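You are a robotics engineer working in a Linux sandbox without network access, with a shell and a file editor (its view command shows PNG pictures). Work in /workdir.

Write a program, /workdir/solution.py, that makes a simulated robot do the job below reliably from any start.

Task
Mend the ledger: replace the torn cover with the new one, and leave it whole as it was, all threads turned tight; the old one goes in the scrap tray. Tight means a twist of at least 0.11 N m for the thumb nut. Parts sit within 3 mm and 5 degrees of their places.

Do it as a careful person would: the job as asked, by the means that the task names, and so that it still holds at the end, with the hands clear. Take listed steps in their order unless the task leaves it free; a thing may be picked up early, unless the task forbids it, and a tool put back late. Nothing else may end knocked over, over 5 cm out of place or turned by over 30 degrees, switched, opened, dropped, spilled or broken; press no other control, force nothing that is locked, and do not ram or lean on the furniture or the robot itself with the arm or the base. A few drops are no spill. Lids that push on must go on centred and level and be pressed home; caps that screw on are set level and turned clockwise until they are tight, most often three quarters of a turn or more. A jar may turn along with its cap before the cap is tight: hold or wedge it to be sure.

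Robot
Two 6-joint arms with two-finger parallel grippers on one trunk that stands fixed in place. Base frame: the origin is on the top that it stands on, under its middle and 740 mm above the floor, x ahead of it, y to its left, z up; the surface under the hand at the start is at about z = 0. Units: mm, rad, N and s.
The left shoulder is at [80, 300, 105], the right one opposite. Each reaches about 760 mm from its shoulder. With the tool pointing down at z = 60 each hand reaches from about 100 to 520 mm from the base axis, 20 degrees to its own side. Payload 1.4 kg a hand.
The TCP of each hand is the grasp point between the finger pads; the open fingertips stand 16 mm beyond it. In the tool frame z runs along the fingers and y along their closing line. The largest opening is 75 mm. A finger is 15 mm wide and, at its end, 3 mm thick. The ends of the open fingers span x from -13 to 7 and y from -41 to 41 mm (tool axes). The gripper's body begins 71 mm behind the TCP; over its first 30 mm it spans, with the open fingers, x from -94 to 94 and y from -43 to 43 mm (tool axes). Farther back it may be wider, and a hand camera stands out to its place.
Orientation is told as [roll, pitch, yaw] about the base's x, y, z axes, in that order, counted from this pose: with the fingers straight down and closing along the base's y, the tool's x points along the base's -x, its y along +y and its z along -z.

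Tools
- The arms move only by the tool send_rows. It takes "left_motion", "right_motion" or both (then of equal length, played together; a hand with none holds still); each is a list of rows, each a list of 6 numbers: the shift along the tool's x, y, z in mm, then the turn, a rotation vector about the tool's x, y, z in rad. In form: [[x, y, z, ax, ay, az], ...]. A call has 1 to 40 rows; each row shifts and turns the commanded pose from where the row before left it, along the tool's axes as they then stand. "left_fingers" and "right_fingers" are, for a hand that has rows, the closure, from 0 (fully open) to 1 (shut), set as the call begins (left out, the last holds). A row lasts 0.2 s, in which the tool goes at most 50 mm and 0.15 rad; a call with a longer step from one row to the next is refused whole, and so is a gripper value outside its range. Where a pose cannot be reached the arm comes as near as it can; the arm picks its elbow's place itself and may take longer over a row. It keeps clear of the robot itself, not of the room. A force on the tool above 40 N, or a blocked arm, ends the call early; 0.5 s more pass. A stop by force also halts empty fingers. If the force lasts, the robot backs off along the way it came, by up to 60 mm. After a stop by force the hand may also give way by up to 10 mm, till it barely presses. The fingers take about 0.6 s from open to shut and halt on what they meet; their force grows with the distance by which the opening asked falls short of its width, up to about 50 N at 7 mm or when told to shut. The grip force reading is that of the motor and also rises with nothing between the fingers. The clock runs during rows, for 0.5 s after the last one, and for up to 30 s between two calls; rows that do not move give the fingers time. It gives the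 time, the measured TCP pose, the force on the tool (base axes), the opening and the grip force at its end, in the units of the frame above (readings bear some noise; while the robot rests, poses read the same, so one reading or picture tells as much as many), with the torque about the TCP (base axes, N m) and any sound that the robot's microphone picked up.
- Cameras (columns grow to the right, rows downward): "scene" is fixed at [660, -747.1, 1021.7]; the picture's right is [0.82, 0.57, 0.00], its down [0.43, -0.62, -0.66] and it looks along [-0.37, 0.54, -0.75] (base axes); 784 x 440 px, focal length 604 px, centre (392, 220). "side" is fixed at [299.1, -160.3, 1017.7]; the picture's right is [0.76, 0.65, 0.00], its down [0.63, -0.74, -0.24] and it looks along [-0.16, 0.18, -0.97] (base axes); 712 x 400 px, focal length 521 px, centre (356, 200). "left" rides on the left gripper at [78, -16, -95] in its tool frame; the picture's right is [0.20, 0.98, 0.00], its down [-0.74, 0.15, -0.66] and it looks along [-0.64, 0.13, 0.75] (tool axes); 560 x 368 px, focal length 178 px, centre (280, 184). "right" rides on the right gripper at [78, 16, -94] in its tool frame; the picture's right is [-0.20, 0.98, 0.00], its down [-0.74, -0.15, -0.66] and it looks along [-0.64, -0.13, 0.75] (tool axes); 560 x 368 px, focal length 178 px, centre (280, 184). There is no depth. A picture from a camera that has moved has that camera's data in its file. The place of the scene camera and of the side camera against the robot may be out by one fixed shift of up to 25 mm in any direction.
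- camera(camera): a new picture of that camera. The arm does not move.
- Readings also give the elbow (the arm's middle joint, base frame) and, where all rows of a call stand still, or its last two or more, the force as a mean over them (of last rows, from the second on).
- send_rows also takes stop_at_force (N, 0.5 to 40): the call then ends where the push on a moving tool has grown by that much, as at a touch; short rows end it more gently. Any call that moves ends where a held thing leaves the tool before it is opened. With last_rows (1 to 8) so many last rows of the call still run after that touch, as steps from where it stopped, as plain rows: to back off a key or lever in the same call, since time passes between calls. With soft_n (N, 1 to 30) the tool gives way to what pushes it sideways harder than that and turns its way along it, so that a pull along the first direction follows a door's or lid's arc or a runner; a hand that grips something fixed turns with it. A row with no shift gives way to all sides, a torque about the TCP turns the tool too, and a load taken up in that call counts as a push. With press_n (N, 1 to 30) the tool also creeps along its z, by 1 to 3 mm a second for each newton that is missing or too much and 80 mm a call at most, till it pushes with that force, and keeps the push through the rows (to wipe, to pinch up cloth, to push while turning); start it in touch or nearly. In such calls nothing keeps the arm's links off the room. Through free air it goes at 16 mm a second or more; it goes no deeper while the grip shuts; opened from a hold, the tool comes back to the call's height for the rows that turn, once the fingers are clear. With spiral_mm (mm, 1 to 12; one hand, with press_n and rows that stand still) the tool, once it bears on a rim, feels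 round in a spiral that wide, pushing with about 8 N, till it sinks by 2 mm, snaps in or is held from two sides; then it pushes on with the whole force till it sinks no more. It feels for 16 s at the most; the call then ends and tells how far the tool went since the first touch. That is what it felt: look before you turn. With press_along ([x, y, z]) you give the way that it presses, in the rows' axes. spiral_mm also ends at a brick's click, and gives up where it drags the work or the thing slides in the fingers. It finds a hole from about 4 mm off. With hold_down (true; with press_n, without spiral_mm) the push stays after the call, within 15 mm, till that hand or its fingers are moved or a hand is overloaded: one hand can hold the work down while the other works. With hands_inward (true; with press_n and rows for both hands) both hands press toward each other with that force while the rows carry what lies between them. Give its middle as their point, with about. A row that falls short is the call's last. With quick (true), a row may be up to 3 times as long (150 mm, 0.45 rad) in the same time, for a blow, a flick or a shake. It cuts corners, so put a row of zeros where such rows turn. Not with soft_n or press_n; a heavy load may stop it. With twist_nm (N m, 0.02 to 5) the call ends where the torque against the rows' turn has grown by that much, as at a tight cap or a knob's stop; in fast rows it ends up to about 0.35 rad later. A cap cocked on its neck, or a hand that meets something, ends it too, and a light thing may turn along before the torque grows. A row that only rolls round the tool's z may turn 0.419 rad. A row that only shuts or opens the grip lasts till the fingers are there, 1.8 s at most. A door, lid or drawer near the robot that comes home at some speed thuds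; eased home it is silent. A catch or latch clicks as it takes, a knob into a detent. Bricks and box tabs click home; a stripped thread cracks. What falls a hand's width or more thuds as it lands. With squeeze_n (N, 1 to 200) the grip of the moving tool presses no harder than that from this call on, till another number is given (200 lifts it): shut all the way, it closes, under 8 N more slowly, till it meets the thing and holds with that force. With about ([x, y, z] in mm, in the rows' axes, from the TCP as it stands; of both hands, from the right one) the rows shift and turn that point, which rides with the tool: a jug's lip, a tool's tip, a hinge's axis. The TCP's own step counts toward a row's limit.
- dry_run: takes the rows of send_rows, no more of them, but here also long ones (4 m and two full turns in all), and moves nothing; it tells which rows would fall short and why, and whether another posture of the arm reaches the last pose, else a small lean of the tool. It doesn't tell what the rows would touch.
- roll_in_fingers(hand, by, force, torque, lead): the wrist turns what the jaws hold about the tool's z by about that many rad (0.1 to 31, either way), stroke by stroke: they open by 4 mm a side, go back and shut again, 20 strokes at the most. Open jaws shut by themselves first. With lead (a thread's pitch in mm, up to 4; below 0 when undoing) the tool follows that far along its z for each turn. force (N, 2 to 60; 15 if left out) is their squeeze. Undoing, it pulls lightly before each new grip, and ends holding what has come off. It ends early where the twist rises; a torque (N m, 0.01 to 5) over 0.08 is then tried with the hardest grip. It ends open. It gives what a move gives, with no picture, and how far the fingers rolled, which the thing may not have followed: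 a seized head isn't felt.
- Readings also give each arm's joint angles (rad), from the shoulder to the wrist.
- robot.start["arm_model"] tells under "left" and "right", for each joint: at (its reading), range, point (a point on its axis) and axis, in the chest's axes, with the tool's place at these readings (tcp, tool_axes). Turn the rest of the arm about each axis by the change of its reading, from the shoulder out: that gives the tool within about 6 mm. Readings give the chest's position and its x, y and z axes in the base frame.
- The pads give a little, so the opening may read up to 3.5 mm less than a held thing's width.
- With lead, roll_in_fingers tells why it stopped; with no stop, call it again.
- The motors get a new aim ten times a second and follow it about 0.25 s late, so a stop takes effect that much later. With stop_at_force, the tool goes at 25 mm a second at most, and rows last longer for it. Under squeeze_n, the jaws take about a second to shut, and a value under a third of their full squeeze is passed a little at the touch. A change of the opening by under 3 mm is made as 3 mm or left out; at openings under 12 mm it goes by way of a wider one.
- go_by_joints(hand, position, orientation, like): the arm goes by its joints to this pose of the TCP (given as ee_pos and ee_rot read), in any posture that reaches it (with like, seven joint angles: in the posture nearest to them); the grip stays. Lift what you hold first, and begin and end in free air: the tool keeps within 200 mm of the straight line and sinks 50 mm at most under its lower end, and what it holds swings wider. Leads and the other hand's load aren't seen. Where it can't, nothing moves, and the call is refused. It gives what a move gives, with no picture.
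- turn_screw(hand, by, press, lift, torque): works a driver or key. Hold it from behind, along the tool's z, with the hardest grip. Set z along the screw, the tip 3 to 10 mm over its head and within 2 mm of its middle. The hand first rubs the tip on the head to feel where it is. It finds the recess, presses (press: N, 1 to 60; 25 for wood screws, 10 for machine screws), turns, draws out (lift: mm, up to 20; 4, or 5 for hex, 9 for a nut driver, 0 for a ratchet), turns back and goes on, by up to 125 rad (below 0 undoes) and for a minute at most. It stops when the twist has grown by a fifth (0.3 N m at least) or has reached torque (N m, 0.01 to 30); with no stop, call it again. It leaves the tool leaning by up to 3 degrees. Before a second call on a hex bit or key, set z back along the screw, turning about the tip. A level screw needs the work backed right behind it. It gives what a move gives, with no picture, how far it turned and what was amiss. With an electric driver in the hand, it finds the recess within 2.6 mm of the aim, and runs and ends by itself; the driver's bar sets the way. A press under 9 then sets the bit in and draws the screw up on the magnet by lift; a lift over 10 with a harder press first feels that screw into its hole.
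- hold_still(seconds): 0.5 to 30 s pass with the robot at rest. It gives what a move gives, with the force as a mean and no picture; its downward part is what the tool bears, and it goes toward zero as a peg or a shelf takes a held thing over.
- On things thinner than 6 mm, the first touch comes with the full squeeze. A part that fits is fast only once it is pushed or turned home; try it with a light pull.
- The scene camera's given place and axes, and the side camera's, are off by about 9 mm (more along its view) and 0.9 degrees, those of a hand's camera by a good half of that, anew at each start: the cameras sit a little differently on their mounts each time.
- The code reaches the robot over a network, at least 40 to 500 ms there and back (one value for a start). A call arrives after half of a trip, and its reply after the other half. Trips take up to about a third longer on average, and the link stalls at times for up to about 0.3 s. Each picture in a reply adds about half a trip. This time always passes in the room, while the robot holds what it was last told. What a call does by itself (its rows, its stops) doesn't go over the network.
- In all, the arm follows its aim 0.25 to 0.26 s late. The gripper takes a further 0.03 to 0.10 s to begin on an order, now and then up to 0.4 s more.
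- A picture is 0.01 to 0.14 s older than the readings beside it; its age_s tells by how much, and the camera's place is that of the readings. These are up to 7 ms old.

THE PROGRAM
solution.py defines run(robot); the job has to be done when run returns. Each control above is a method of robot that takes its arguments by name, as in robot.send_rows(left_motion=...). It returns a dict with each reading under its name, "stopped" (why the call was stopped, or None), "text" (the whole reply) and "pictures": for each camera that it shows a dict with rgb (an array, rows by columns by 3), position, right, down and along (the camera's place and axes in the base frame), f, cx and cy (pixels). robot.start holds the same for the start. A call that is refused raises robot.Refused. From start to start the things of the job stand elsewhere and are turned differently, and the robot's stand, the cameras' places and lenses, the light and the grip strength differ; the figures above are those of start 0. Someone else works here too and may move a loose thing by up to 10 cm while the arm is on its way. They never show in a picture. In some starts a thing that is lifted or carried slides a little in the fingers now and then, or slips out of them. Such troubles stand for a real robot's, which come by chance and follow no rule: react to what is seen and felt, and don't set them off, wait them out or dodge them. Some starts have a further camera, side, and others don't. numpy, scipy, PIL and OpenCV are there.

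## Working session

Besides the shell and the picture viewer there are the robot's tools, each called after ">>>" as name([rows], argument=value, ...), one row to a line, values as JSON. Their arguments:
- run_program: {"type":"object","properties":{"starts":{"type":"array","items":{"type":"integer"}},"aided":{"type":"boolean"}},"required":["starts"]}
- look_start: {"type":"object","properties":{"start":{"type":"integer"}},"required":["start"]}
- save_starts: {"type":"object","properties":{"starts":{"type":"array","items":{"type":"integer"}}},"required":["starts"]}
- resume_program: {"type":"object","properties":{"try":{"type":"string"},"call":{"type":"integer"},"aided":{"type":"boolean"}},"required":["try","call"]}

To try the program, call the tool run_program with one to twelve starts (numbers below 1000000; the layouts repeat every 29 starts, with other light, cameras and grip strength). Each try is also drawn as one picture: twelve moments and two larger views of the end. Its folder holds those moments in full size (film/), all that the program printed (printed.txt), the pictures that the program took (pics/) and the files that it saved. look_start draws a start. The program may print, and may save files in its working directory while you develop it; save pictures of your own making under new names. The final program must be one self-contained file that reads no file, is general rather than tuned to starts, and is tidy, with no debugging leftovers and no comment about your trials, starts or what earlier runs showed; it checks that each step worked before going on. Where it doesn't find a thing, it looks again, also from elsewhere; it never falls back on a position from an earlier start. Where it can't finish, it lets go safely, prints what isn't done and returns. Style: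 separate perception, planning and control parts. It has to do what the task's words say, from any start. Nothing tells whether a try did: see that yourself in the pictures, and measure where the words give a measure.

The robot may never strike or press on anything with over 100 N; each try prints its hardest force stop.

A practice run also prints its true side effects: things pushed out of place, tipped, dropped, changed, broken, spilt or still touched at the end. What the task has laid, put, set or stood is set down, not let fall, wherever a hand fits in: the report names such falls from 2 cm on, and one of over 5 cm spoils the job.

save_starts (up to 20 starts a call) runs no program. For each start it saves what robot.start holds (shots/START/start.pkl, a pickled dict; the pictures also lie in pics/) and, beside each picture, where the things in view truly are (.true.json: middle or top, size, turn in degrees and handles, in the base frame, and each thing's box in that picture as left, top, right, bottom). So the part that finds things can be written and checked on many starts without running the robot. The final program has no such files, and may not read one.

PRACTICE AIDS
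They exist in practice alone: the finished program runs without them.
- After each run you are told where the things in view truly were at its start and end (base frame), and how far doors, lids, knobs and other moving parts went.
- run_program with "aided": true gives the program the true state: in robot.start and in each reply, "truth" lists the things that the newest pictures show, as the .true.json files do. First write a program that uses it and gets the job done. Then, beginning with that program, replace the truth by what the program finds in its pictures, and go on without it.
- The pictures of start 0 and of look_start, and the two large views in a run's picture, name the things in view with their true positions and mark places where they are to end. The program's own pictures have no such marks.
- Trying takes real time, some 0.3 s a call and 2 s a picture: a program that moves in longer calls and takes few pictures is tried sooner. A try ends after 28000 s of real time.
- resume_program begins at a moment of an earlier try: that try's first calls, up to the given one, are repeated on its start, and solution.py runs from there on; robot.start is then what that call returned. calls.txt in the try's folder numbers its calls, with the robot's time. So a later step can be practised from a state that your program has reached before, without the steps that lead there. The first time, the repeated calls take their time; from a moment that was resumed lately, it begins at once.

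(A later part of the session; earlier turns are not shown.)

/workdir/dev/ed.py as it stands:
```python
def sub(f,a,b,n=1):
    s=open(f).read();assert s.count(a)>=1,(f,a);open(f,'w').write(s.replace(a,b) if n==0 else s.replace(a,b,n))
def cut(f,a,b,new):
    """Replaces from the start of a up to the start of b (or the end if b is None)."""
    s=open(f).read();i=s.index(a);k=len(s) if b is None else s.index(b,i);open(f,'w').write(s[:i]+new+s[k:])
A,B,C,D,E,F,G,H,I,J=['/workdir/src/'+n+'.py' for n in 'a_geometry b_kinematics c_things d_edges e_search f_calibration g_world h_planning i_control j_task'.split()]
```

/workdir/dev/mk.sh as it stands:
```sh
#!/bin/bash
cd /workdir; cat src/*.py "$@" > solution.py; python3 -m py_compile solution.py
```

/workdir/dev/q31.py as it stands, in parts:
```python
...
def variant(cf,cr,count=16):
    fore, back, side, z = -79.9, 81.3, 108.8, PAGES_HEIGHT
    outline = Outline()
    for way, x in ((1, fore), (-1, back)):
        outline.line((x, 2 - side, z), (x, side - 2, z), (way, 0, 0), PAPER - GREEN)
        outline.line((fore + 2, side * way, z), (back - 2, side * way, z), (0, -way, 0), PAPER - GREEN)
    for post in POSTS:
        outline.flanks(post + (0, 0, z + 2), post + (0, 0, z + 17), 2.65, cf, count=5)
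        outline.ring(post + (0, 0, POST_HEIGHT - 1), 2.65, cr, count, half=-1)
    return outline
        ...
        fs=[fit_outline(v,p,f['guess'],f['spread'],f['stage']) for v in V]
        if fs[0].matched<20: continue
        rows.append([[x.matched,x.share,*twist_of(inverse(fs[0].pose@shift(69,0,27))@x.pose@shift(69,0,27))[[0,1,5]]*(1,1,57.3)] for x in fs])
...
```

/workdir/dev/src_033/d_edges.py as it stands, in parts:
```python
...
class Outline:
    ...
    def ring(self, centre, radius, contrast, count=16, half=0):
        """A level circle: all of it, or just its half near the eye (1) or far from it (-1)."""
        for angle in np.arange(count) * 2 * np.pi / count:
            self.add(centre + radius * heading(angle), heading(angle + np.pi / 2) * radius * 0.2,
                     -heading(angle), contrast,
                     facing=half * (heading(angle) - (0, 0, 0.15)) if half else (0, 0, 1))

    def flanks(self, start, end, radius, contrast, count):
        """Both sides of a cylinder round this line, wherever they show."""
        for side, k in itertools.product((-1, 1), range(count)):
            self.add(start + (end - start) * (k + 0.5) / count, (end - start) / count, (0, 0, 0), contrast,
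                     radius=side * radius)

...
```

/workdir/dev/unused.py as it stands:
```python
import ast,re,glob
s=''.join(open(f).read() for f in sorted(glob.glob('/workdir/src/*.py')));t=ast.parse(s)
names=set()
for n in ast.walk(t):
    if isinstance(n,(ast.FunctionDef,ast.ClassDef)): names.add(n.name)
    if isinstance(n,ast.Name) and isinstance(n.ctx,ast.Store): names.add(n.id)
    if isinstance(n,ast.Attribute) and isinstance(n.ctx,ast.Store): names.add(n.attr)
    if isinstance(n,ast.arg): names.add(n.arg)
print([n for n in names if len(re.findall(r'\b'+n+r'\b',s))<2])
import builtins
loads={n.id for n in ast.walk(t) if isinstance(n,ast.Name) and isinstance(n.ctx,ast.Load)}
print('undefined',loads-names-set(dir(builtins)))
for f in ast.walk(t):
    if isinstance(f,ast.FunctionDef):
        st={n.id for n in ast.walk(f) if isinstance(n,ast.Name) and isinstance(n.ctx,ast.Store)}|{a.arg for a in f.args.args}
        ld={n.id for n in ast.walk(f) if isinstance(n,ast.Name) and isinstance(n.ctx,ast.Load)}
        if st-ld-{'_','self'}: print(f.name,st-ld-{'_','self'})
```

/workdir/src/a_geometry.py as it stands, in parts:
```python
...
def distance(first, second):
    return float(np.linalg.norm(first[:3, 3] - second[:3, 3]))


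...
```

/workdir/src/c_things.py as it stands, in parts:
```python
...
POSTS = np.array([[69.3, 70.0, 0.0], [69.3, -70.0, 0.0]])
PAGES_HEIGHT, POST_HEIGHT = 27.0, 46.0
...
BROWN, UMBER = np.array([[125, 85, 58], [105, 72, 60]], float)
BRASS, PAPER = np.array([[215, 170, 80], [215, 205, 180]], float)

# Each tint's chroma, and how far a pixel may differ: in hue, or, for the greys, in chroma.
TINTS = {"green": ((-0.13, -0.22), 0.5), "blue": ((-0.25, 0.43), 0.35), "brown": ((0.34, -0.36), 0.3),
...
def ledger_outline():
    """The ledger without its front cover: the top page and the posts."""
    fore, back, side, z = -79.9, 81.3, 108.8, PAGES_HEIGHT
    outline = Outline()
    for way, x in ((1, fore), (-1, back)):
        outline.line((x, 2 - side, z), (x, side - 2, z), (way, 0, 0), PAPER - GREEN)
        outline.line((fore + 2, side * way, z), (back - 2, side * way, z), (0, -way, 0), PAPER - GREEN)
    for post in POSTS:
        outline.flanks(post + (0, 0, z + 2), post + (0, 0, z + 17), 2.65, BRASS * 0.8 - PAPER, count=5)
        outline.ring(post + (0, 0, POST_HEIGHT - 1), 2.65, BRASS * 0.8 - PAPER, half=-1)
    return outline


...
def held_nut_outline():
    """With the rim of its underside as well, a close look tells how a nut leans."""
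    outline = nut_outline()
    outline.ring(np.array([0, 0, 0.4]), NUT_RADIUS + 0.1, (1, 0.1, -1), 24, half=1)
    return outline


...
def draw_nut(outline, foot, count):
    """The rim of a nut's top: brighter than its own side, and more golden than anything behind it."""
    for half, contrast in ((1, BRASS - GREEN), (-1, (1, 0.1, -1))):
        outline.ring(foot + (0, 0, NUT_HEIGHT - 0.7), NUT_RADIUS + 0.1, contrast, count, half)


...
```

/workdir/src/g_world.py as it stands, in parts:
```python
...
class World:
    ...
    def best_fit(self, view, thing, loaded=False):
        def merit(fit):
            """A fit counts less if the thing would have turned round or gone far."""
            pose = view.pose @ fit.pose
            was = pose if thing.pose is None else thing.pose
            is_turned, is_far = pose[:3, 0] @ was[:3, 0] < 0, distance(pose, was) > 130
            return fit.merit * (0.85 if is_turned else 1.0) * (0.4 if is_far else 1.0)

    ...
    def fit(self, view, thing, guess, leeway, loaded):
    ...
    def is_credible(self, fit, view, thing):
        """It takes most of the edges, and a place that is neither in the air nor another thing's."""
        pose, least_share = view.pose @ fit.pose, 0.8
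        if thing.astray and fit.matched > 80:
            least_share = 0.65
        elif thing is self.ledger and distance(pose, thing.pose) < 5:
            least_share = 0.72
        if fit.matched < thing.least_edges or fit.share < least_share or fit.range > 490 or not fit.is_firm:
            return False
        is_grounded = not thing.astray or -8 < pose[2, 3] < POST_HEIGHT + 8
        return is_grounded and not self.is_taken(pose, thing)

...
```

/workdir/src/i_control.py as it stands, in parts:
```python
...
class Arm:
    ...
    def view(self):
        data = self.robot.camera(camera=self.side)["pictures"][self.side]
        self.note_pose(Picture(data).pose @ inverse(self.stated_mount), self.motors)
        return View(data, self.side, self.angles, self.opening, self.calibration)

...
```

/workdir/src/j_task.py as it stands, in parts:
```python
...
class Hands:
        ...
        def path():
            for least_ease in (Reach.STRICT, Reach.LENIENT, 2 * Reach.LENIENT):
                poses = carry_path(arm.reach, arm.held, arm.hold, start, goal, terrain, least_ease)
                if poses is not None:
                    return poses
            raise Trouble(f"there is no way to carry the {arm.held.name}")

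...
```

```bash
cd /workdir/dev; sed -i 's/if fs\[0\].matched<20: continue/if fs[0].share<.5: continue/' q31.py; python q31.py | head -6; cd ..; cat > /tmp/e4.py <<'E'
import sys;sys.path.insert(0,'dev')
from ed import *
sub(C,'''BRASS, PAPER = np.array([[215, 170, 80], [215, 205, 180]], float)
''','''BRASS, PAPER = np.array([[215, 170, 80], [215, 205, 180]], float)
GOLDEN = (1, 0.1, -1)                   # how brass differs from all that may be behind it
''')
sub(C,'2.65, BRASS * 0.8 - PAPER,','2.65, GOLDEN,',0)
sub(C,'NUT_RADIUS + 0.1, (1, 0.1, -1), 24','NUT_RADIUS + 0.1, GOLDEN, 24')
sub(C,'(-1, (1, 0.1, -1))):','(-1, GOLDEN)):')
sub(G,'''        pose, least_share = view.pose @ fit.pose, 0.8
        if thing.astray and fit.matched > 80:
            least_share = 0.65
        elif thing is self.ledger and distance(pose, thing.pose) < 5:
            least_share = 0.72
''','''        pose = view.pose @ fit.pose
        least_share = 0.65 if thing.astray and fit.matched > 80 else 0.8
''')
E
python /tmp/e4.py; grep -n GOLDEN src/*.py; awk '$1>=22 && $1<=118' runs/036_start47/trace.txt | grep -E "comes_up|nut on post|STOP" | cut -c1-170 | head -40
```

```text
under 36
0 share [0.72 0.72 0.8  0.84 0.85 0.85 0.86 0.86] mean 0.90 least 28.0 d [-0. -0.  0.] [0. 0. 0.] [0. 0. 0.]
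1 share [0.84 0.86 0.88 0.88 0.9  0.9  0.91 0.92] mean 0.95 least 35.0 d [-0.02  0.06  0.06] [0.32 0.21 0.09] [1.01 0.7  0.2 ]
2 share [0.93 0.93 0.97 0.97 0.97 0.97 0.98 0.98] mean 0.99 least 38.0 d [0.05 0.1  0.08] [0.63 0.37 0.11] [1.82 1.05 0.29]
3 share [0.93 0.97 0.97 0.97 0.97 0.98 0.98 0.98] mean 0.99 least 38.0 d [-0.11  0.11  0.03] [0.4  0.26 0.05] [1.14 0.93 0.15]
4 share [0.82 0.86 0.87 0.87 0.89 0.89 0.89 0.9 ] mean 0.95 least 32.0 d [0.03 0.03 0.05] [0.27 0.16 0.08] [0.78 0.44 0.19]
src/c_things.py:27:GOLDEN = (1, 0.1, -1)                   # how brass differs from all that may be behind it
src/c_things.py:173:        outline.flanks(post + (0, 0, z + 2), post + (0, 0, z + 17), 2.65, GOLDEN, count=5)
src/c_things.py:174:        outline.ring(post + (0, 0, POST_HEIGHT - 1), 2.65, GOLDEN, half=-1)
src/c_things.py:187:    outline.ring(np.array([0, 0, 0.4]), NUT_RADIUS + 0.1, GOLDEN, 24, half=1)
src/c_things.py:205:    for half, contrast in ((1, BRASS - GREEN), (-1, GOLDEN)):
 43 nut on post 39.0 exp 39.0 <312 139 39 y71 t0> <179 184 39 y71 t0>
 49 nut on post 39.6 exp 39.6 <312 139 39 y71 t0> <179 184 40 y-63 t0>
 57 nut on post 40.4 exp 40.6 <312 139 39 y71 t0> <179 185 41 y-82 t0>
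 65 nut on post 41.3 exp 41.5 <312 139 39 y71 t0> <179 184 41 y-102 t0>
 73 nut on post 42.4 exp 42.5 <312 139 39 y71 t0> <180 185 42 y-121 t0>
 81 nut on post 43.1 exp 43.4 <312 139 39 y71 t0> <179 185 43 y-141 t0>
 90 comes_up False (173.7 190.5 62.3 y70.7 t0.9) [ 1.4 -1.1  3.9] <312 139 39 y71 t0> <180 185 44 y85 t0>
 94 comes_up False (173.4 191.0 61.1 y70.2 t1.1) [1.5 1.  2. ] <312 139 39 y71 t0> <180 185 44 y-161 t0>
 96 nut on post 44.2 exp 44.3 <312 139 39 y71 t0> <180 185 44 y-161 t0>
100 comes_up False (173.4 190.8 61.9 y70.0 t0.7) [ 0.9 -0.6  1.8] <312 139 39 y71 t0> <179 185 45 y-46 t0>
104 comes_up False (173.4 190.2 62.1 y70.1 t0.6) [-0.3 -0.6  0.8] <312 139 39 y71 t0> <180 185 45 y68 t0>
108 comes_up True (174.0 190.6 68.7 y70.4 t1.0) [-0.07  0.45 -1.37] <312 139 39 y71 t0> <180 185 51 y-178 t1>
115   send l {'stop_at_force': 4} (231.1 218.0 18.4 y81.1 t0.7) lag [2.0 -1.3 0.1 | 0.3 -0.1 0.4] F [ 1.3 -0.5  0.7] M [-0.02  0.   -0.04] w 22.8 STOP row 6 (left hand): 
```

```bash
cd /workdir; cat > /tmp/e5.py <<'E'
import sys;sys.path.insert(0,'dev')
from ed import *
sub(C,'''GOLDEN = (1, 0.1, -1)                   # how brass differs from all that may be behind it
''','''GOLDEN = np.array([1, 0.1, -1])         # how brass differs from all that may be behind it
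''')
sub(C,'''    for post in POSTS:
        outline.flanks(post + (0, 0, z + 2), post + (0, 0, z + 17), 2.65, GOLDEN, count=5)
        outline.ring(post + (0, 0, POST_HEIGHT - 1), 2.65, GOLDEN, half=-1)''','''    radius, contrast = 2.65, GOLDEN - (0, 0.3, 0)
    for post in POSTS:
        outline.flanks(post + (0, 0, z + 2), post + (0, 0, z + 17), radius, contrast, count=5)
        outline.ring(post + (0, 0, POST_HEIGHT - 1), radius, contrast, half=-1)''')
E
python /tmp/e5.py; grep -h " text " runs/036_start*/trace.txt | cut -c5-200 | sed 's/[0-9.]\+/N/g' | sort | uniq -c | sort -rn | head; dev/mk.sh dev/debug.py; python dev/unused.py
```

```text
['__getitem__']
undefined {'itertools', 'dataclass', 'cv2', 'Counter', 'np', 'copy', 'ndimage', 'Rotation', 'trouble', 'refusal', 'cached_property'}
```

>>> run_program(starts=[52,53,54,55,56,57,58,59,60,61,62,63], aided=true)

```text
start 52: the program ran to its end; ended at 1190 s after 388 calls; force stops 0; side effects: none; picture: runs/037_start52/film.png
truly, at the start (base frame, mm): post-bound ledger middle [193.0, -13.0, 23.0], turned 71.0 degrees; new cover middle [264.0, -289.0, 6.0], turned -86.0 degrees; thumb nut middle [282.0, 31.0, 46.0], turned 71.0 degrees; thumb nut middle [149.0, 76.0, 46.0], turned 71.0 degrees; torn cover middle [193.0, -12.0, 33.0], turned 71.0 degrees; scrap top [255.0, 245.0, 4.0], turned 90.0 degrees; scrap tray middle [255.0, 245.0, 14.0], turned 90.0 degrees; pocket volume middle [255.0, -484.0, 62.0], turned 90.0 degrees; pocket volume middle [255.0, -538.0, 62.0], turned 90.0 degrees; sorting stand middle [255.0, -565.0, 19.0], turned 90.0 degrees; pocket volume middle [255.0, -592.0, 62.0], turned -90.0 degrees; pocket volume middle [255.0, -646.0, 62.0], turned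 90.0 degrees
truly, at the end (base frame, mm): post-bound ledger middle [194.0, -2.0, 23.0], turned 70.0 degrees; new cover middle [194.0, -2.0, 33.0], turned 70.0 degrees; thumb nut middle [284.0, 39.0, 46.0], turned 178.0 degrees; thumb nut middle [152.0, 87.0, 46.0], turned 179.0 degrees; torn cover middle [253.0, 245.0, 10.0], turned 89.0 degrees; scrap top [252.0, 248.0, 4.0], turned 89.0 degrees; pocket volume middle [255.0, -484.0, 62.0], turned 90.0 degrees; scrap tray middle [252.0, 248.0, 14.0], turned 89.0 degrees; pocket volume middle [255.0, -538.0, 62.0], turned 90.0 degrees; pocket volume middle [255.0, -592.0, 62.0], turned -90.0 degrees; sorting stand middle [255.0, -565.0, 19.0], turned 90.0 degrees; pocket volume middle [255.0, -646.0, 62.0], turned 90.0 degrees
the new cover slipped from the right hand
The ledger is mended.
calls 389 sim 1190 real 1071 troubles 1

start 53: the program ran to its end; ended at 1035 s after 361 calls; force stops 0; side effects: none; picture: runs/037_start53/film.png
truly, at the start (base frame, mm): post-bound ledger middle [248.0, -26.0, 23.0], turned 97.0 degrees; new cover middle [281.0, -291.0, 6.0], turned 23.0 degrees; thumb nut middle [309.0, 51.0, 46.0], turned 97.0 degrees; thumb nut middle [170.0, 34.0, 46.0], turned 97.0 degrees; torn cover middle [248.0, -26.0, 33.0], turned 97.0 degrees; scrap top [305.0, 195.0, 4.0], turned 90.0 degrees; scrap tray middle [305.0, 195.0, 14.0], turned 90.0 degrees; pocket volume middle [305.0, -534.0, 62.0], turned 90.0 degrees; pocket volume middle [305.0, -588.0, 62.0], turned 90.0 degrees; sorting stand middle [305.0, -615.0, 19.0], turned 90.0 degrees; pocket volume middle [305.0, -642.0, 62.0], turned -90.0 degrees; pocket volume middle [305.0, -696.0, 62.0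], turned 90.0 degrees
truly, at the end (base frame, mm): post-bound ledger middle [249.0, -25.0, 23.0], turned 97.0 degrees; new cover middle [249.0, -25.0, 33.0], turned 96.0 degrees; thumb nut middle [310.0, 52.0, 46.0], turned -119.0 degrees; thumb nut middle [171.0, 36.0, 46.0], turned -148.0 degrees; torn cover middle [304.0, 190.0, 10.0], turned 90.0 degrees; scrap top [305.0, 195.0, 4.0], turned 90.0 degrees; pocket volume middle [305.0, -534.0, 62.0], turned 90.0 degrees; scrap tray middle [305.0, 195.0, 14.0], turned 90.0 degrees; pocket volume middle [305.0, -588.0, 62.0], turned 90.0 degrees; sorting stand middle [305.0, -615.0, 19.0], turned 90.0 degrees; pocket volume middle [305.0, -642.0, 62.0], turned -90.0 degrees; pocket volume middle [305.0, -696.0, 62.0], turned 90.0 degrees
The ledger is mended.
calls 362 sim 1035 real 978 troubles 0

start 54: the program ran to its end; ended at 1075 s after 416 calls; force stops 0; side effects: none; picture: runs/037_start54/film.png
truly, at the start (base frame, mm): post-bound ledger middle [240.0, -37.0, 23.0], turned 82.0 degrees; new cover middle [283.0, -293.0, 6.0], turned 56.0 degrees; thumb nut middle [319.0, 22.0, 46.0], turned 82.0 degrees; thumb nut middle [180.0, 41.0, 46.0], turned 82.0 degrees; torn cover middle [240.0, -37.0, 33.0], turned 82.0 degrees; scrap top [305.0, 195.0, 4.0], turned 90.0 degrees; scrap tray middle [305.0, 195.0, 14.0], turned 90.0 degrees; pocket volume middle [305.0, -534.0, 62.0], turned 90.0 degrees; pocket volume middle [305.0, -588.0, 62.0], turned 90.0 degrees; sorting stand middle [305.0, -615.0, 19.0], turned 90.0 degrees; pocket volume middle [305.0, -642.0, 62.0], turned -90.0 degrees; pocket volume middle [305.0, -696.0, 62.0], turned 90.0 degrees
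truly, at the end (base frame, mm): post-bound ledger middle [238.0, -32.0, 23.0], turned 81.0 degrees; new cover middle [239.0, -33.0, 33.0], turned 81.0 degrees; thumb nut middle [318.0, 26.0, 46.0], turned 99.0 degrees; thumb nut middle [180.0, 47.0, 46.0], turned -168.0 degrees; torn cover middle [306.0, 193.0, 10.0], turned 90.0 degrees; scrap top [305.0, 195.0, 4.0], turned 90.0 degrees; pocket volume middle [305.0, -534.0, 62.0], turned 90.0 degrees; scrap tray middle [305.0, 195.0, 14.0], turned 90.0 degrees; pocket volume middle [305.0, -588.0, 62.0], turned 90.0 degrees; sorting stand middle [305.0, -615.0, 19.0], turned 90.0 degrees; pocket volume middle [305.0, -642.0, 62.0], turned -90.0 degrees; pocket volume middle [305.0, -696.0, 62.0], turned 90.0 degrees
the torn cover slipped from the left hand
the new cover is not where it was
the new cover slipped from the right hand
The ledger is mended.
calls 417 sim 1074 real 984 troubles 3

start 55: the program ran to its end; ended at 1076 s after 377 calls; force stops 0; side effects: none; picture: runs/037_start55/film.png
truly, at the start (base frame, mm): post-bound ledger middle [328.0, 13.0, 23.0], turned 109.0 degrees; new cover middle [268.0, -268.0, 6.0], turned 177.0 degrees; thumb nut middle [372.0, 101.0, 46.0], turned 109.0 degrees; thumb nut middle [239.0, 56.0, 46.0], turned 109.0 degrees; torn cover middle [328.0, 13.0, 33.0], turned 109.0 degrees; scrap top [305.0, 295.0, 4.0], turned 90.0 degrees; scrap tray middle [305.0, 295.0, 14.0], turned 90.0 degrees; pocket volume middle [305.0, -434.0, 62.0], turned 90.0 degrees; pocket volume middle [305.0, -488.0, 62.0], turned 90.0 degrees; sorting stand middle [305.0, -515.0, 19.0], turned 90.0 degrees; pocket volume middle [305.0, -542.0, 62.0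], turned -90.0 degrees; pocket volume middle [305.0, -596.0, 62.0], turned 90.0 degrees
truly, at the end (base frame, mm): post-bound ledger middle [322.0, 20.0, 23.0], turned 110.0 degrees; new cover middle [323.0, 20.0, 33.0], turned 110.0 degrees; thumb nut middle [365.0, 109.0, 46.0], turned -128.0 degrees; thumb nut middle [233.0, 62.0, 46.0], turned -133.0 degrees; torn cover middle [304.0, 290.0, 10.0], turned 90.0 degrees; scrap top [305.0, 295.0, 4.0], turned 90.0 degrees; pocket volume middle [305.0, -434.0, 62.0], turned 90.0 degrees; pocket volume middle [305.0, -488.0, 62.0], turned 90.0 degrees; scrap tray middle [305.0, 295.0, 14.0], turned 90.0 degrees; pocket volume middle [305.0, -542.0, 62.0], turned -90.0 degrees; sorting stand middle [305.0, -515.0, 19.0], turned 90.0 degrees; pocket volume middle [305.0, -596.0, 62.0], turned 90.0 degrees; teak book case middle [285.0, -760.0, 40.0], turned 90.0 degrees
The ledger is mended.
calls 378 sim 1076 real 993 troubles 0

start 56: the program ran to its end; ended at 794 s after 229 calls; force stops 0; side effects: none; picture: runs/037_start56/film.png
truly, at the start (base frame, mm): post-bound ledger middle [198.0, -104.0, 23.0], turned 118.0 degrees; new cover middle [253.0, -378.0, 6.0], turned 93.0 degrees; thumb nut middle [227.0, -10.0, 46.0], turned 118.0 degrees; thumb nut middle [103.0, -76.0, 46.0], turned 118.0 degrees; torn cover middle [198.0, -104.0, 33.0], turned 118.0 degrees; scrap top [305.0, 195.0, 4.0], turned 90.0 degrees; scrap tray middle [305.0, 195.0, 14.0], turned 90.0 degrees; pocket volume middle [305.0, -534.0, 62.0], turned 90.0 degrees; pocket volume middle [305.0, -588.0, 62.0], turned 90.0 degrees; sorting stand middle [305.0, -615.0, 19.0], turned 90.0 degrees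; pocket volume middle [305.0, -642.0, 62.0], turned -90.0 degrees; pocket volume middle [305.0, -696.0, 62.0], turned 90.0 degrees
truly, at the end (base frame, mm): post-bound ledger middle [198.0, -102.0, 23.0], turned 118.0 degrees; new cover middle [236.0, -330.0, 6.0], turned 95.0 degrees; thumb nut middle [326.0, 28.0, 7.0], turned 143.0 degrees; thumb nut middle [107.0, 11.0, 7.0], turned 130.0 degrees; torn cover middle [303.0, 191.0, 10.0], turned 90.0 degrees; scrap top [305.0, 195.0, 4.0], turned 90.0 degrees; pocket volume middle [305.0, -534.0, 62.0], turned 90.0 degrees; scrap tray middle [305.0, 195.0, 14.0], turned 90.0 degrees; pocket volume middle [305.0, -588.0, 62.0], turned 90.0 degrees; sorting stand middle [305.0, -615.0, 19.0], turned 90.0 degrees; pocket volume middle [305.0, -642.0, 62.0], turned -90.0 degrees; pocket volume middle [305.0, -696.0, 62.0], turned 90.0 degrees
the new cover is not where it was
no hand can bring the new cover to its place
no hand can bring the new cover to its place
no hand can bring the new cover to its place
no hand can bring the new cover to its place
no hand can bring the new cover to its place
no hand can bring the new cover to its place
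no hand can bring the new cover to its place
no hand can bring the new cover to its place
Not done: the new cover is not on the ledger; the thumb nuts are not both tight on the new cover
calls 230 sim 793 real 699 troubles 9

start 57: the program ran to its end; ended at 1068 s after 347 calls; force stops 0; side effects: none; picture: runs/037_start57/film.png
truly, at the start (base frame, mm): post-bound ledger middle [252.0, 57.0, 23.0], turned 88.0 degrees; new cover middle [274.0, -261.0, 6.0], turned 51.0 degrees; thumb nut middle [325.0, 124.0, 46.0], turned 88.0 degrees; thumb nut middle [185.0, 128.0, 46.0], turned 88.0 degrees; torn cover middle [252.0, 57.0, 33.0], turned 88.0 degrees; scrap top [305.0, 295.0, 4.0], turned 90.0 degrees; scrap tray middle [305.0, 295.0, 14.0], turned 90.0 degrees; pocket volume middle [305.0, -434.0, 62.0], turned 90.0 degrees; pocket volume middle [305.0, -488.0, 62.0], turned 90.0 degrees; sorting stand middle [305.0, -515.0, 19.0], turned 90.0 degrees; pocket volume middle [305.0, -542.0, 62.0], turned -90.0 degrees; pocket volume middle [305.0, -596.0, 62.0], turned 90.0 degrees
truly, at the end (base frame, mm): post-bound ledger middle [253.0, 57.0, 23.0], turned 88.0 degrees; new cover middle [254.0, 57.0, 33.0], turned 89.0 degrees; thumb nut middle [325.0, 124.0, 46.0], turned -161.0 degrees; thumb nut middle [185.0, 128.0, 46.0], turned -59.0 degrees; torn cover middle [304.0, 291.0, 10.0], turned 90.0 degrees; scrap top [305.0, 295.0, 4.0], turned 90.0 degrees; pocket volume middle [305.0, -434.0, 62.0], turned 90.0 degrees; pocket volume middle [305.0, -488.0, 62.0], turned 90.0 degrees; scrap tray middle [305.0, 295.0, 14.0], turned 90.0 degrees; pocket volume middle [305.0, -542.0, 62.0], turned -90.0 degrees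; sorting stand middle [305.0, -515.0, 19.0], turned 90.0 degrees; pocket volume middle [305.0, -596.0, 62.0], turned 90.0 degrees; teak book case middle [285.0, -760.0, 40.0], turned 90.0 degrees
The ledger is mended.
calls 348 sim 1068 real 1002 troubles 0

start 58: the program ran to its end; ended at 1155 s after 381 calls; force stops 0; side effects: none; picture: runs/037_start58/film.png
truly, at the start (base frame, mm): post-bound ledger middle [343.0, 62.0, 23.0], turned 98.0 degrees; new cover middle [252.0, -244.0, 6.0], turned -20.0 degrees; thumb nut middle [403.0, 141.0, 46.0], turned 98.0 degrees; thumb nut middle [264.0, 121.0, 46.0], turned 98.0 degrees; torn cover middle [343.0, 62.0, 33.0], turned 98.0 degrees; scrap top [305.0, 295.0, 4.0], turned 90.0 degrees; scrap tray middle [305.0, 295.0, 14.0], turned 90.0 degrees; pocket volume middle [305.0, -434.0, 62.0], turned 90.0 degrees; pocket volume middle [305.0, -488.0, 62.0], turned 90.0 degrees; sorting stand middle [305.0, -515.0, 19.0], turned 90.0 degrees; pocket volume middle [305.0, -542.0, 62.0], turned -90.0 degrees; pocket volume middle [305.0, -596.0, 62.0], turned 90.0 degrees
truly, at the end (base frame, mm): post-bound ledger middle [348.0, 61.0, 23.0], turned 98.0 degrees; new cover middle [347.0, 61.0, 33.0], turned 98.0 degrees; thumb nut middle [408.0, 139.0, 46.0], turned -75.0 degrees; thumb nut middle [269.0, 121.0, 46.0], turned 100.0 degrees; torn cover middle [304.0, 291.0, 10.0], turned 90.0 degrees; scrap top [305.0, 295.0, 4.0], turned 90.0 degrees; pocket volume middle [305.0, -434.0, 62.0], turned 90.0 degrees; pocket volume middle [305.0, -488.0, 62.0], turned 90.0 degrees; scrap tray middle [305.0, 295.0, 14.0], turned 90.0 degrees; pocket volume middle [305.0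, -542.0, 62.0], turned -90.0 degrees; sorting stand middle [305.0, -515.0, 19.0], turned 90.0 degrees; pocket volume middle [305.0, -596.0, 62.0], turned 90.0 degrees; teak book case middle [285.0, -760.0, 40.0], turned 90.0 degrees
The ledger is mended.
calls 382 sim 1155 real 1124 troubles 0

start 59: the program ran to its end; ended at 1441 s after 508 calls; force stops 0; side effects: none; picture: runs/037_start59/film.png
truly, at the start (base frame, mm): post-bound ledger middle [212.0, -33.0, 23.0], turned 79.0 degrees; new cover middle [282.0, -294.0, 6.0], turned 77.0 degrees; thumb nut middle [294.0, 21.0, 46.0], turned 79.0 degrees; thumb nut middle [157.0, 49.0, 46.0], turned 79.0 degrees; torn cover middle [212.0, -33.0, 33.0], turned 79.0 degrees; scrap top [305.0, 245.0, 4.0], turned 90.0 degrees; scrap tray middle [305.0, 245.0, 14.0], turned 90.0 degrees; pocket volume middle [305.0, -484.0, 62.0], turned 90.0 degrees; pocket volume middle [305.0, -538.0, 62.0], turned 90.0 degrees; sorting stand middle [305.0, -565.0, 19.0], turned 90.0 degrees; pocket volume middle [305.0, -592.0, 62.0], turned -90.0 degrees; pocket volume middle [305.0, -646.0, 62.0], turned 90.0 degrees
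truly, at the end (base frame, mm): post-bound ledger middle [204.0, -27.0, 23.0], turned 80.0 degrees; new cover middle [203.0, -26.0, 33.0], turned 80.0 degrees; thumb nut middle [284.0, 30.0, 46.0], turned 54.0 degrees; thumb nut middle [146.0, 53.0, 46.0], turned -107.0 degrees; torn cover middle [305.0, 242.0, 10.0], turned 90.0 degrees; scrap top [305.0, 245.0, 4.0], turned 90.0 degrees; pocket volume middle [305.0, -484.0, 62.0], turned 90.0 degrees; scrap tray middle [305.0, 245.0, 14.0], turned 90.0 degrees; pocket volume middle [305.0, -538.0, 62.0], turned 90.0 degrees; pocket volume middle [305.0, -592.0, 62.0], turned -90.0 degrees; sorting stand middle [305.0, -565.0, 19.0], turned 90.0 degrees; pocket volume middle [305.0, -646.0, 62.0], turned 90.0 degrees
the thumb nut slipped from the left hand
no hand can take the thumb nut
the nut does not take on its thread
the thumb nut slipped from the left hand
The ledger is mended.
calls 509 sim 1441 real 1279 troubles 4

start 60: the program ran to its end; ended at 1045 s after 382 calls; force stops 0; side effects: none; picture: runs/037_start60/film.png
truly, at the start (base frame, mm): post-bound ledger middle [286.0, 126.0, 23.0], turned 98.0 degrees; new cover middle [238.0, -128.0, 6.0], turned -119.0 degrees; thumb nut middle [346.0, 204.0, 46.0], turned 98.0 degrees; thumb nut middle [207.0, 186.0, 46.0], turned 98.0 degrees; torn cover middle [286.0, 126.0, 33.0], turned 98.0 degrees; scrap top [305.0, 395.0, 4.0], turned 90.0 degrees; pocket volume middle [305.0, -334.0, 62.0], turned 90.0 degrees; scrap tray middle [305.0, 395.0, 14.0], turned 90.0 degrees; pocket volume middle [305.0, -388.0, 62.0], turned 90.0 degrees; sorting stand middle [305.0, -415.0, 19.0], turned 90.0 degrees; pocket volume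 middle [305.0, -442.0, 62.0], turned -90.0 degrees; pocket volume middle [305.0, -496.0, 62.0], turned 90.0 degrees
truly, at the end (base frame, mm): post-bound ledger middle [281.0, 135.0, 23.0], turned 98.0 degrees; new cover middle [281.0, 134.0, 33.0], turned 98.0 degrees; thumb nut middle [341.0, 213.0, 46.0], turned -155.0 degrees; thumb nut middle [202.0, 194.0, 46.0], turned -138.0 degrees; torn cover middle [305.0, 391.0, 10.0], turned 90.0 degrees; scrap top [305.0, 395.0, 4.0], turned 90.0 degrees; pocket volume middle [305.0, -334.0, 62.0], turned 90.0 degrees; pocket volume middle [305.0, -388.0, 62.0], turned 90.0 degrees; pocket volume middle [305.0, -442.0, 62.0], turned -90.0 degrees; sorting stand middle [305.0, -415.0, 19.0], turned 90.0 degrees; scrap tray middle [305.0, 395.0, 14.0], turned 90.0 degrees; pocket volume middle [305.0, -496.0, 62.0], turned 90.0 degrees; teak book case middle [285.0, -660.0, 40.0], turned 90.0 degrees; picture card middle [-4.0, -660.0, 133.0], turned 90.0 degrees
The ledger is mended.
calls 383 sim 1044 real 1005 troubles 0

start 61: the program ran to its end; ended at 1112 s after 369 calls; force stops 0; side effects: none; picture: runs/037_start61/film.png
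truly, at the start (base frame, mm): post-bound ledger middle [284.0, -14.0, 23.0], turned 85.0 degrees; new cover middle [279.0, -272.0, 6.0], turned 161.0 degrees; thumb nut middle [360.0, 50.0, 46.0], turned 85.0 degrees; thumb nut middle [220.0, 61.0, 46.0], turned 85.0 degrees; torn cover middle [284.0, -14.0, 33.0], turned 85.0 degrees; scrap top [255.0, 245.0, 4.0], turned 90.0 degrees; scrap tray middle [255.0, 245.0, 14.0], turned 90.0 degrees; pocket volume middle [255.0, -484.0, 62.0], turned 90.0 degrees; pocket volume middle [255.0, -538.0, 62.0], turned 90.0 degrees; sorting stand middle [255.0, -565.0, 19.0], turned 90.0 degrees; pocket volume middle [255.0, -592.0, 62.0], turned -90.0 degrees; pocket volume middle [255.0, -646.0, 62.0], turned 90.0 degrees
truly, at the end (base frame, mm): post-bound ledger middle [290.0, -13.0, 23.0], turned 84.0 degrees; new cover middle [290.0, -13.0, 33.0], turned 84.0 degrees; thumb nut middle [367.0, 48.0, 46.0], turned 153.0 degrees; thumb nut middle [228.0, 63.0, 46.0], turned -161.0 degrees; torn cover middle [255.0, 242.0, 10.0], turned 90.0 degrees; scrap top [255.0, 245.0, 4.0], turned 90.0 degrees; pocket volume middle [255.0, -484.0, 62.0], turned 90.0 degrees; scrap tray middle [255.0, 245.0, 14.0], turned 90.0 degrees; pocket volume middle [255.0, -538.0, 62.0], turned 90.0 degrees; sorting stand middle [255.0, -565.0, 19.0], turned 90.0 degrees; pocket volume middle [255.0, -592.0, 62.0], turned -90.0 degrees; pocket volume middle [255.0, -646.0, 62.0], turned 90.0 degrees
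the thumb nut is not where it was
The ledger is mended.
calls 370 sim 1112 real 1011 troubles 1

start 62: the program ran to its end; ended at 1137 s after 435 calls; force stops 0; side effects: none; picture: runs/037_start62/film.png
truly, at the start (base frame, mm): post-bound ledger middle [303.0, 22.0, 23.0], turned 96.0 degrees; new cover middle [288.0, -268.0, 6.0], turned -21.0 degrees; thumb nut middle [365.0, 99.0, 46.0], turned 96.0 degrees; thumb nut middle [226.0, 83.0, 46.0], turned 96.0 degrees; torn cover middle [303.0, 22.0, 33.0], turned 96.0 degrees; scrap top [255.0, 245.0, 4.0], turned 90.0 degrees; scrap tray middle [255.0, 245.0, 14.0], turned 90.0 degrees; pocket volume middle [255.0, -484.0, 62.0], turned 90.0 degrees; pocket volume middle [255.0, -538.0, 62.0], turned 90.0 degrees; sorting stand middle [255.0, -565.0, 19.0], turned 90.0 degrees; pocket volume middle [255.0, -592.0, 62.0], turned -90.0 degrees; pocket volume middle [255.0, -646.0, 62.0], turned 90.0 degrees
truly, at the end (base frame, mm): post-bound ledger middle [302.0, 24.0, 23.0], turned 96.0 degrees; new cover middle [302.0, 24.0, 33.0], turned 96.0 degrees; thumb nut middle [365.0, 100.0, 46.0], turned -137.0 degrees; thumb nut middle [225.0, 87.0, 46.0], turned -169.0 degrees; torn cover middle [257.0, 240.0, 10.0], turned 90.0 degrees; scrap top [255.0, 245.0, 4.0], turned 90.0 degrees; pocket volume middle [255.0, -484.0, 62.0], turned 90.0 degrees; scrap tray middle [255.0, 245.0, 14.0], turned 90.0 degrees; pocket volume middle [255.0, -538.0, 62.0], turned 90.0 degrees; pocket volume middle [255.0, -592.0, 62.0], turned -90.0 degrees; sorting stand middle [255.0, -565.0, 19.0], turned 90.0 degrees; pocket volume middle [255.0, -646.0, 62.0], turned 90.0 degrees
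the thumb nut is not where it was
the nut does not take on its thread
The ledger is mended.
calls 436 sim 1137 real 1063 troubles 2

start 63: the program ran to its end; ended at 994 s after 357 calls; force stops 0; side effects: none; picture: runs/037_start63/film.png
truly, at the start (base frame, mm): post-bound ledger middle [241.0, -78.0, 23.0], turned 79.0 degrees; new cover middle [336.0, -324.0, 6.0], turned 1.0 degrees; thumb nut middle [322.0, -23.0, 46.0], turned 79.0 degrees; thumb nut middle [185.0, 3.0, 46.0], turned 79.0 degrees; torn cover middle [241.0, -78.0, 33.0], turned 79.0 degrees; scrap top [305.0, 195.0, 4.0], turned 90.0 degrees; scrap tray middle [305.0, 195.0, 14.0], turned 90.0 degrees; pocket volume middle [305.0, -534.0, 62.0], turned 90.0 degrees; pocket volume middle [305.0, -588.0, 62.0], turned 90.0 degrees; sorting stand middle [305.0, -615.0, 19.0], turned 90.0 degrees; pocket volume middle [305.0, -642.0, 62.0], turned -90.0 degrees; pocket volume middle [305.0, -696.0, 62.0], turned 90.0 degrees
truly, at the end (base frame, mm): post-bound ledger middle [241.0, -75.0, 23.0], turned 79.0 degrees; new cover middle [242.0, -75.0, 33.0], turned 79.0 degrees; thumb nut middle [324.0, -20.0, 46.0], turned -163.0 degrees; thumb nut middle [186.0, 7.0, 46.0], turned -166.0 degrees; torn cover middle [308.0, 191.0, 10.0], turned 90.0 degrees; scrap top [305.0, 195.0, 4.0], turned 90.0 degrees; pocket volume middle [305.0, -534.0, 62.0], turned 90.0 degrees; scrap tray middle [305.0, 195.0, 14.0], turned 90.0 degrees; pocket volume middle [305.0, -588.0, 62.0], turned 90.0 degrees; sorting stand middle [305.0, -615.0, 19.0], turned 90.0 degrees; pocket volume middle [305.0, -642.0, 62.0], turned -90.0 degrees; pocket volume middle [305.0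, -696.0, 62.0], turned 90.0 degrees
The ledger is mended.
calls 358 sim 994 real 907 troubles 0
```

```bash
cd /workdir/dev; grep -E "STEP|!!|plan|sight . (new|ledger)" ../runs/037_start56/trace.txt | awk '$1>150' | head -40 | cut -c1-170; cat terr.py; cat plan_all.py
```

```text
169 STEP fit_new_cover at call 169
173 sight r ledger True  (188.2 -106.3 0.0 y116.5 t0.0) 111/1.00 <198 -102 0 y118 t0>
173 plan ('right', '-90', '(188.2 -106.3 27.0 y116.5 t0.0)', True) 0.1s
175 sight r new cover True  (238.1 -381.5 0.0 y92.0 t0.0) 190/1.00 <253 -378 0 y93 t0>
177 sight r new cover True  (235.8 -382.1 0.0 y92.0 t0.0) 199/0.99 <253 -378 0 y93 t0>
179 sight r new cover True  (237.6 -381.4 0.0 y92.1 t0.0) 207/0.99 <253 -378 0 y93 t0>
181 sight r new cover True  (239.4 -382.0 0.0 y92.2 t0.0) 209/1.00 <253 -378 0 y93 t0>
183 sight r new cover True  (239.3 -381.6 0.0 y92.3 t0.0) 221/1.00 <253 -378 0 y93 t0>
183 plan ('right', '-90', '(188.2 -106.3 27.0 y116.5 t0.0)', True) 0.1s
186 sight r new cover True  (219.6 -334.5 0.0 y93.3 t0.0) 45/0.29 144/1.00 93/0.56 <236 -330 0 y95 t0>
186 !! trouble the new cover is not where it was
188 STEP fit_new_cover at call 188
190 sight r new cover True  (220.6 -333.9 0.0 y93.5 t0.0) 195/1.00 <236 -330 0 y95 t0>
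192 sight r ledger True  (187.2 -105.9 0.0 y116.6 t0.0) 91/1.00 <198 -102 0 y118 t0>
192 plan None 17.2s
192 !! trouble no hand can bring the new cover to its place
193 STEP fit_new_cover at call 193
195 sight r new cover True  (220.3 -333.6 0.0 y93.5 t0.0) 193/1.00 <236 -330 0 y95 t0>
197 sight r ledger True  (187.0 -105.9 0.0 y116.5 t0.0) 92/1.00 <198 -102 0 y118 t0>
197 plan None 17.2s
197 !! trouble no hand can bring the new cover to its place
198 STEP fit_new_cover at call 198
200 sight r new cover True  (220.0 -333.7 0.0 y93.4 t0.0) 192/1.00 <236 -330 0 y95 t0>
202 sight r ledger True  (186.9 -105.9 0.0 y116.5 t0.0) 94/1.00 <198 -102 0 y118 t0>
202 plan None 15.9s
202 !! trouble no hand can bring the new cover to its place
203 STEP fit_new_cover at call 203
205 sight r new cover True  (219.7 -334.2 0.0 y93.4 t0.0) 189/1.00 <236 -330 0 y95 t0>
207 sight r ledger True  (187.1 -106.0 0.0 y116.6 t0.0) 92/1.00 <198 -102 0 y118 t0>
207 plan None 14.7s
207 !! trouble no hand can bring the new cover to its place
208 STEP fit_new_cover at call 208
210 sight r new cover True  (219.6 -333.7 0.0 y93.4 t0.0) 193/1.00 <236 -330 0 y95 t0>
212 sight r ledger True  (186.7 -106.4 0.0 y116.5 t0.0) 99/1.00 <198 -102 0 y118 t0>
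212 plan None 14.6s
212 !! trouble no hand can bring the new cover to its place
213 STEP fit_new_cover at call 213
215 sight r new cover True  (219.4 -333.6 0.0 y93.4 t0.0) 191/1.00 <236 -330 0 y95 t0>
217 sight r ledger True  (186.5 -106.5 0.0 y116.5 t0.0) 98/1.00 <198 -102 0 y118 t0>
217 plan None 14.9s
from lib import *
ims=[];lab=[]
for run in sys.argv[1:]:
    d=glob.glob(f'/workdir/runs/{run}*')[0];S=pickle.load(open(d+'/snap.pkl','rb'));k=sorted(S)[int(__import__('os').environ.get('K',1))];s=S[k]
    w=job_at(d.split('/')[-1],k).world
    for t,v in zip([w.torn,w.new,w.ledger,w.tray]+w.nuts,s['things']): vars(t).update(v)
    T=w.terrain();im=np.zeros((*T.heights.shape,3),np.uint8);im[w.green]=(60,120,60);im[T.heights>0]=(200,200,200);im[T.heights>70]=(200,60,60);im[T.heights>100]=(60,60,220);im[T.room>28]=(60,180,60)
    im=cv2.resize(im,None,fx=2,fy=2,interpolation=0)
    L=load(run);seen={}
    for n,_,r in L:
        for t in r.get('truth') or []:
            if t['name'] in('pocket volume','sorting stand','teak book case'): seen[(t['name'],round(t['centre'][1]/20))]=t
    for t in seen.values():
        c=apply(true_pose(t),box_corners((-t['size'][0]/2,-t['size'][1]/2,0),(t['size'][0]/2,t['size'][1]/2,0)));cv2.polylines(im,[cv2.convexHull(((c[:,:2]-Plan.LOW)/2.5)[:,::-1].astype(np.int32))],True,(0,255,255))
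    ims.append(im[::-1,::-1].copy());lab.append(run)
mont(ims,'/workdir/view/m.png',3,1,lab)
"""Plans the whole job on true poses for each layout."""
from lib import *
def world_for(s):
    st=pickle.load(open(f'/workdir/shots/{s}/start.pkl','rb'));T=json.load(open(f'/workdir/shots/{s}/pics/000_scene.true.json'))['things']
    ch={h:Chain(st,h) for h in('left','right')};cal=Calibration(st,ch);w=World(cal)
    g=lambda n:[t for t in T if t['name']==n]
    w.torn.pose=flattened(true_pose(g('torn cover')[0]),27);w.ledger.pose=flattened(w.torn.pose,0);w.new.pose=flattened(true_pose(g('new cover')[0]),0);w.tray.pose=flattened(true_pose(g('scrap tray')[0]),0)
    p=Picture(st['pictures']['scene']);m=w.plan.tinted(p,0,['green'])[0]>0;m=ndimage.binary_opening(m,iterations=2);P=w.plan.places
    front=np.percentile(P[m][:,0],99.7);bk=max(g('pocket volume'),key=lambda t:t['centre'][1])['centre']
    t=(P[...,0]<front)&(P[...,1]<w.tray.pose[1,3]+165)
    t&=~((np.abs(P[...,0]-80)<40)&(np.abs(np.abs(P[...,1])-300)<100));t&=np.hypot(P[...,0]+20,P[...,1])>75
    t&=~((np.abs(P[...,0]-bk[0]-10)<90)&(P[...,1]<bk[1]+25));w.green=t
    return w,{h:Reach(h,cal) for h in ch},front
def job(s):
    w,R,front=world_for(s);rs=list(R.values());out=f'{s:2d} f{front:.0f}';sw=[]
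    for post in(0,1):
        k=plan_sweep(rs,w.cover,post,w.terrain());sw.append(k)
        if k is None: return out+' NO SWEEP'
        out+=f' {k.side[0]}{k.high-k.low:.1f}';w.note_nut(post,None);hold=shift(z=NUT_GRIP)@POINT_DOWN
        start=down_pose((*w.post_place(post)[:2],51+NUT_GRIP),k.high)@hold
        r=nut_rest(R[k.side],w.nuts[post],hold,start,T:=w.terrain(),w.new.pose[:2,3],lambda f:next(nut_grips(R[k.side],f,T,.12),None) is not None)
        if r is None: return out+' NO REST'
        t=time.time();x=nut_rest(R[k.side],w.nuts[post],hold,start,T,w.new.pose[:2,3],lambda p:any(plan_tipping(q,p,False,T,5) for q in rs));out+=' [%s %.0fs]'%('NOFLIP' if x is None else '%.0f,%.0f'%tuple(x[:2,3]),time.time()-t)
        w.nuts[post].pose=r;out+=' (%.0f,%.0f r%.0f)'%(*r[:2,3],w.terrain(w.nuts[post]).elbow_room(r[None,:3,3]))
    goals=[w.tray.pose@flat_pose(0,0,TRAY_FLOOR,t)@shift(x=-4) for t in(0,np.pi)]
    for cover,goals in((w.torn,goals),(w.new,[flattened(w.ledger.pose,27)])):
        for n in range(3):
            m=plan_cover_move(rs,cover,goals,w.terrain(cover))
            if m is None: return out+f' NO MOVE {cover.name}'
            dress_cover(cover);cover.pose=m.goal;cover.level=m.goal[2,3];out+=' '+m.side[0].upper()
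            if m.is_last: break
            out+='(%.0f,%.0f r%.0f)'%(*m.goal[:2,3],w.terrain(cover).elbow_room(apply(m.goal,cover.underside())))
        out+=' |'
    w.note_on_ledger(w.new)
    for post in(0,1):
        k=plan_sweep(rs,w.cover,post,w.terrain());nut=w.nuts[post];gr=list(nut_grips(R[k.side],nut.pose,w.terrain(nut),.05))
        if not gr: return out+' NO NUT GRIP'
        start=flattened(gr[0]@hold,0);nut.pose=None
        ok=carry_path(R[k.side],nut,hold,start,flat_pose(*w.post_place(post)[:2],POST_HEIGHT+16,k.view),w.terrain());out+=' ok' if ok else ' NO CARRY';w.note_nut(post,39)
    v=[len(list(viewing_poses(min(rs,key=lambda r:np.linalg.norm(r.chain.foot-p)),p,w.terrain()))) for p in(w.tray.pose[:3,3],w.ledger.pose[:3,3])]
    return out+f' views {v}'
if __name__=='__main__':
    from multiprocessing import Pool
    with Pool(2) as P:
        for l in P.imap(job,[int(a) for a in sys.argv[1:]] or range(29)): print(l,flush=True)
```

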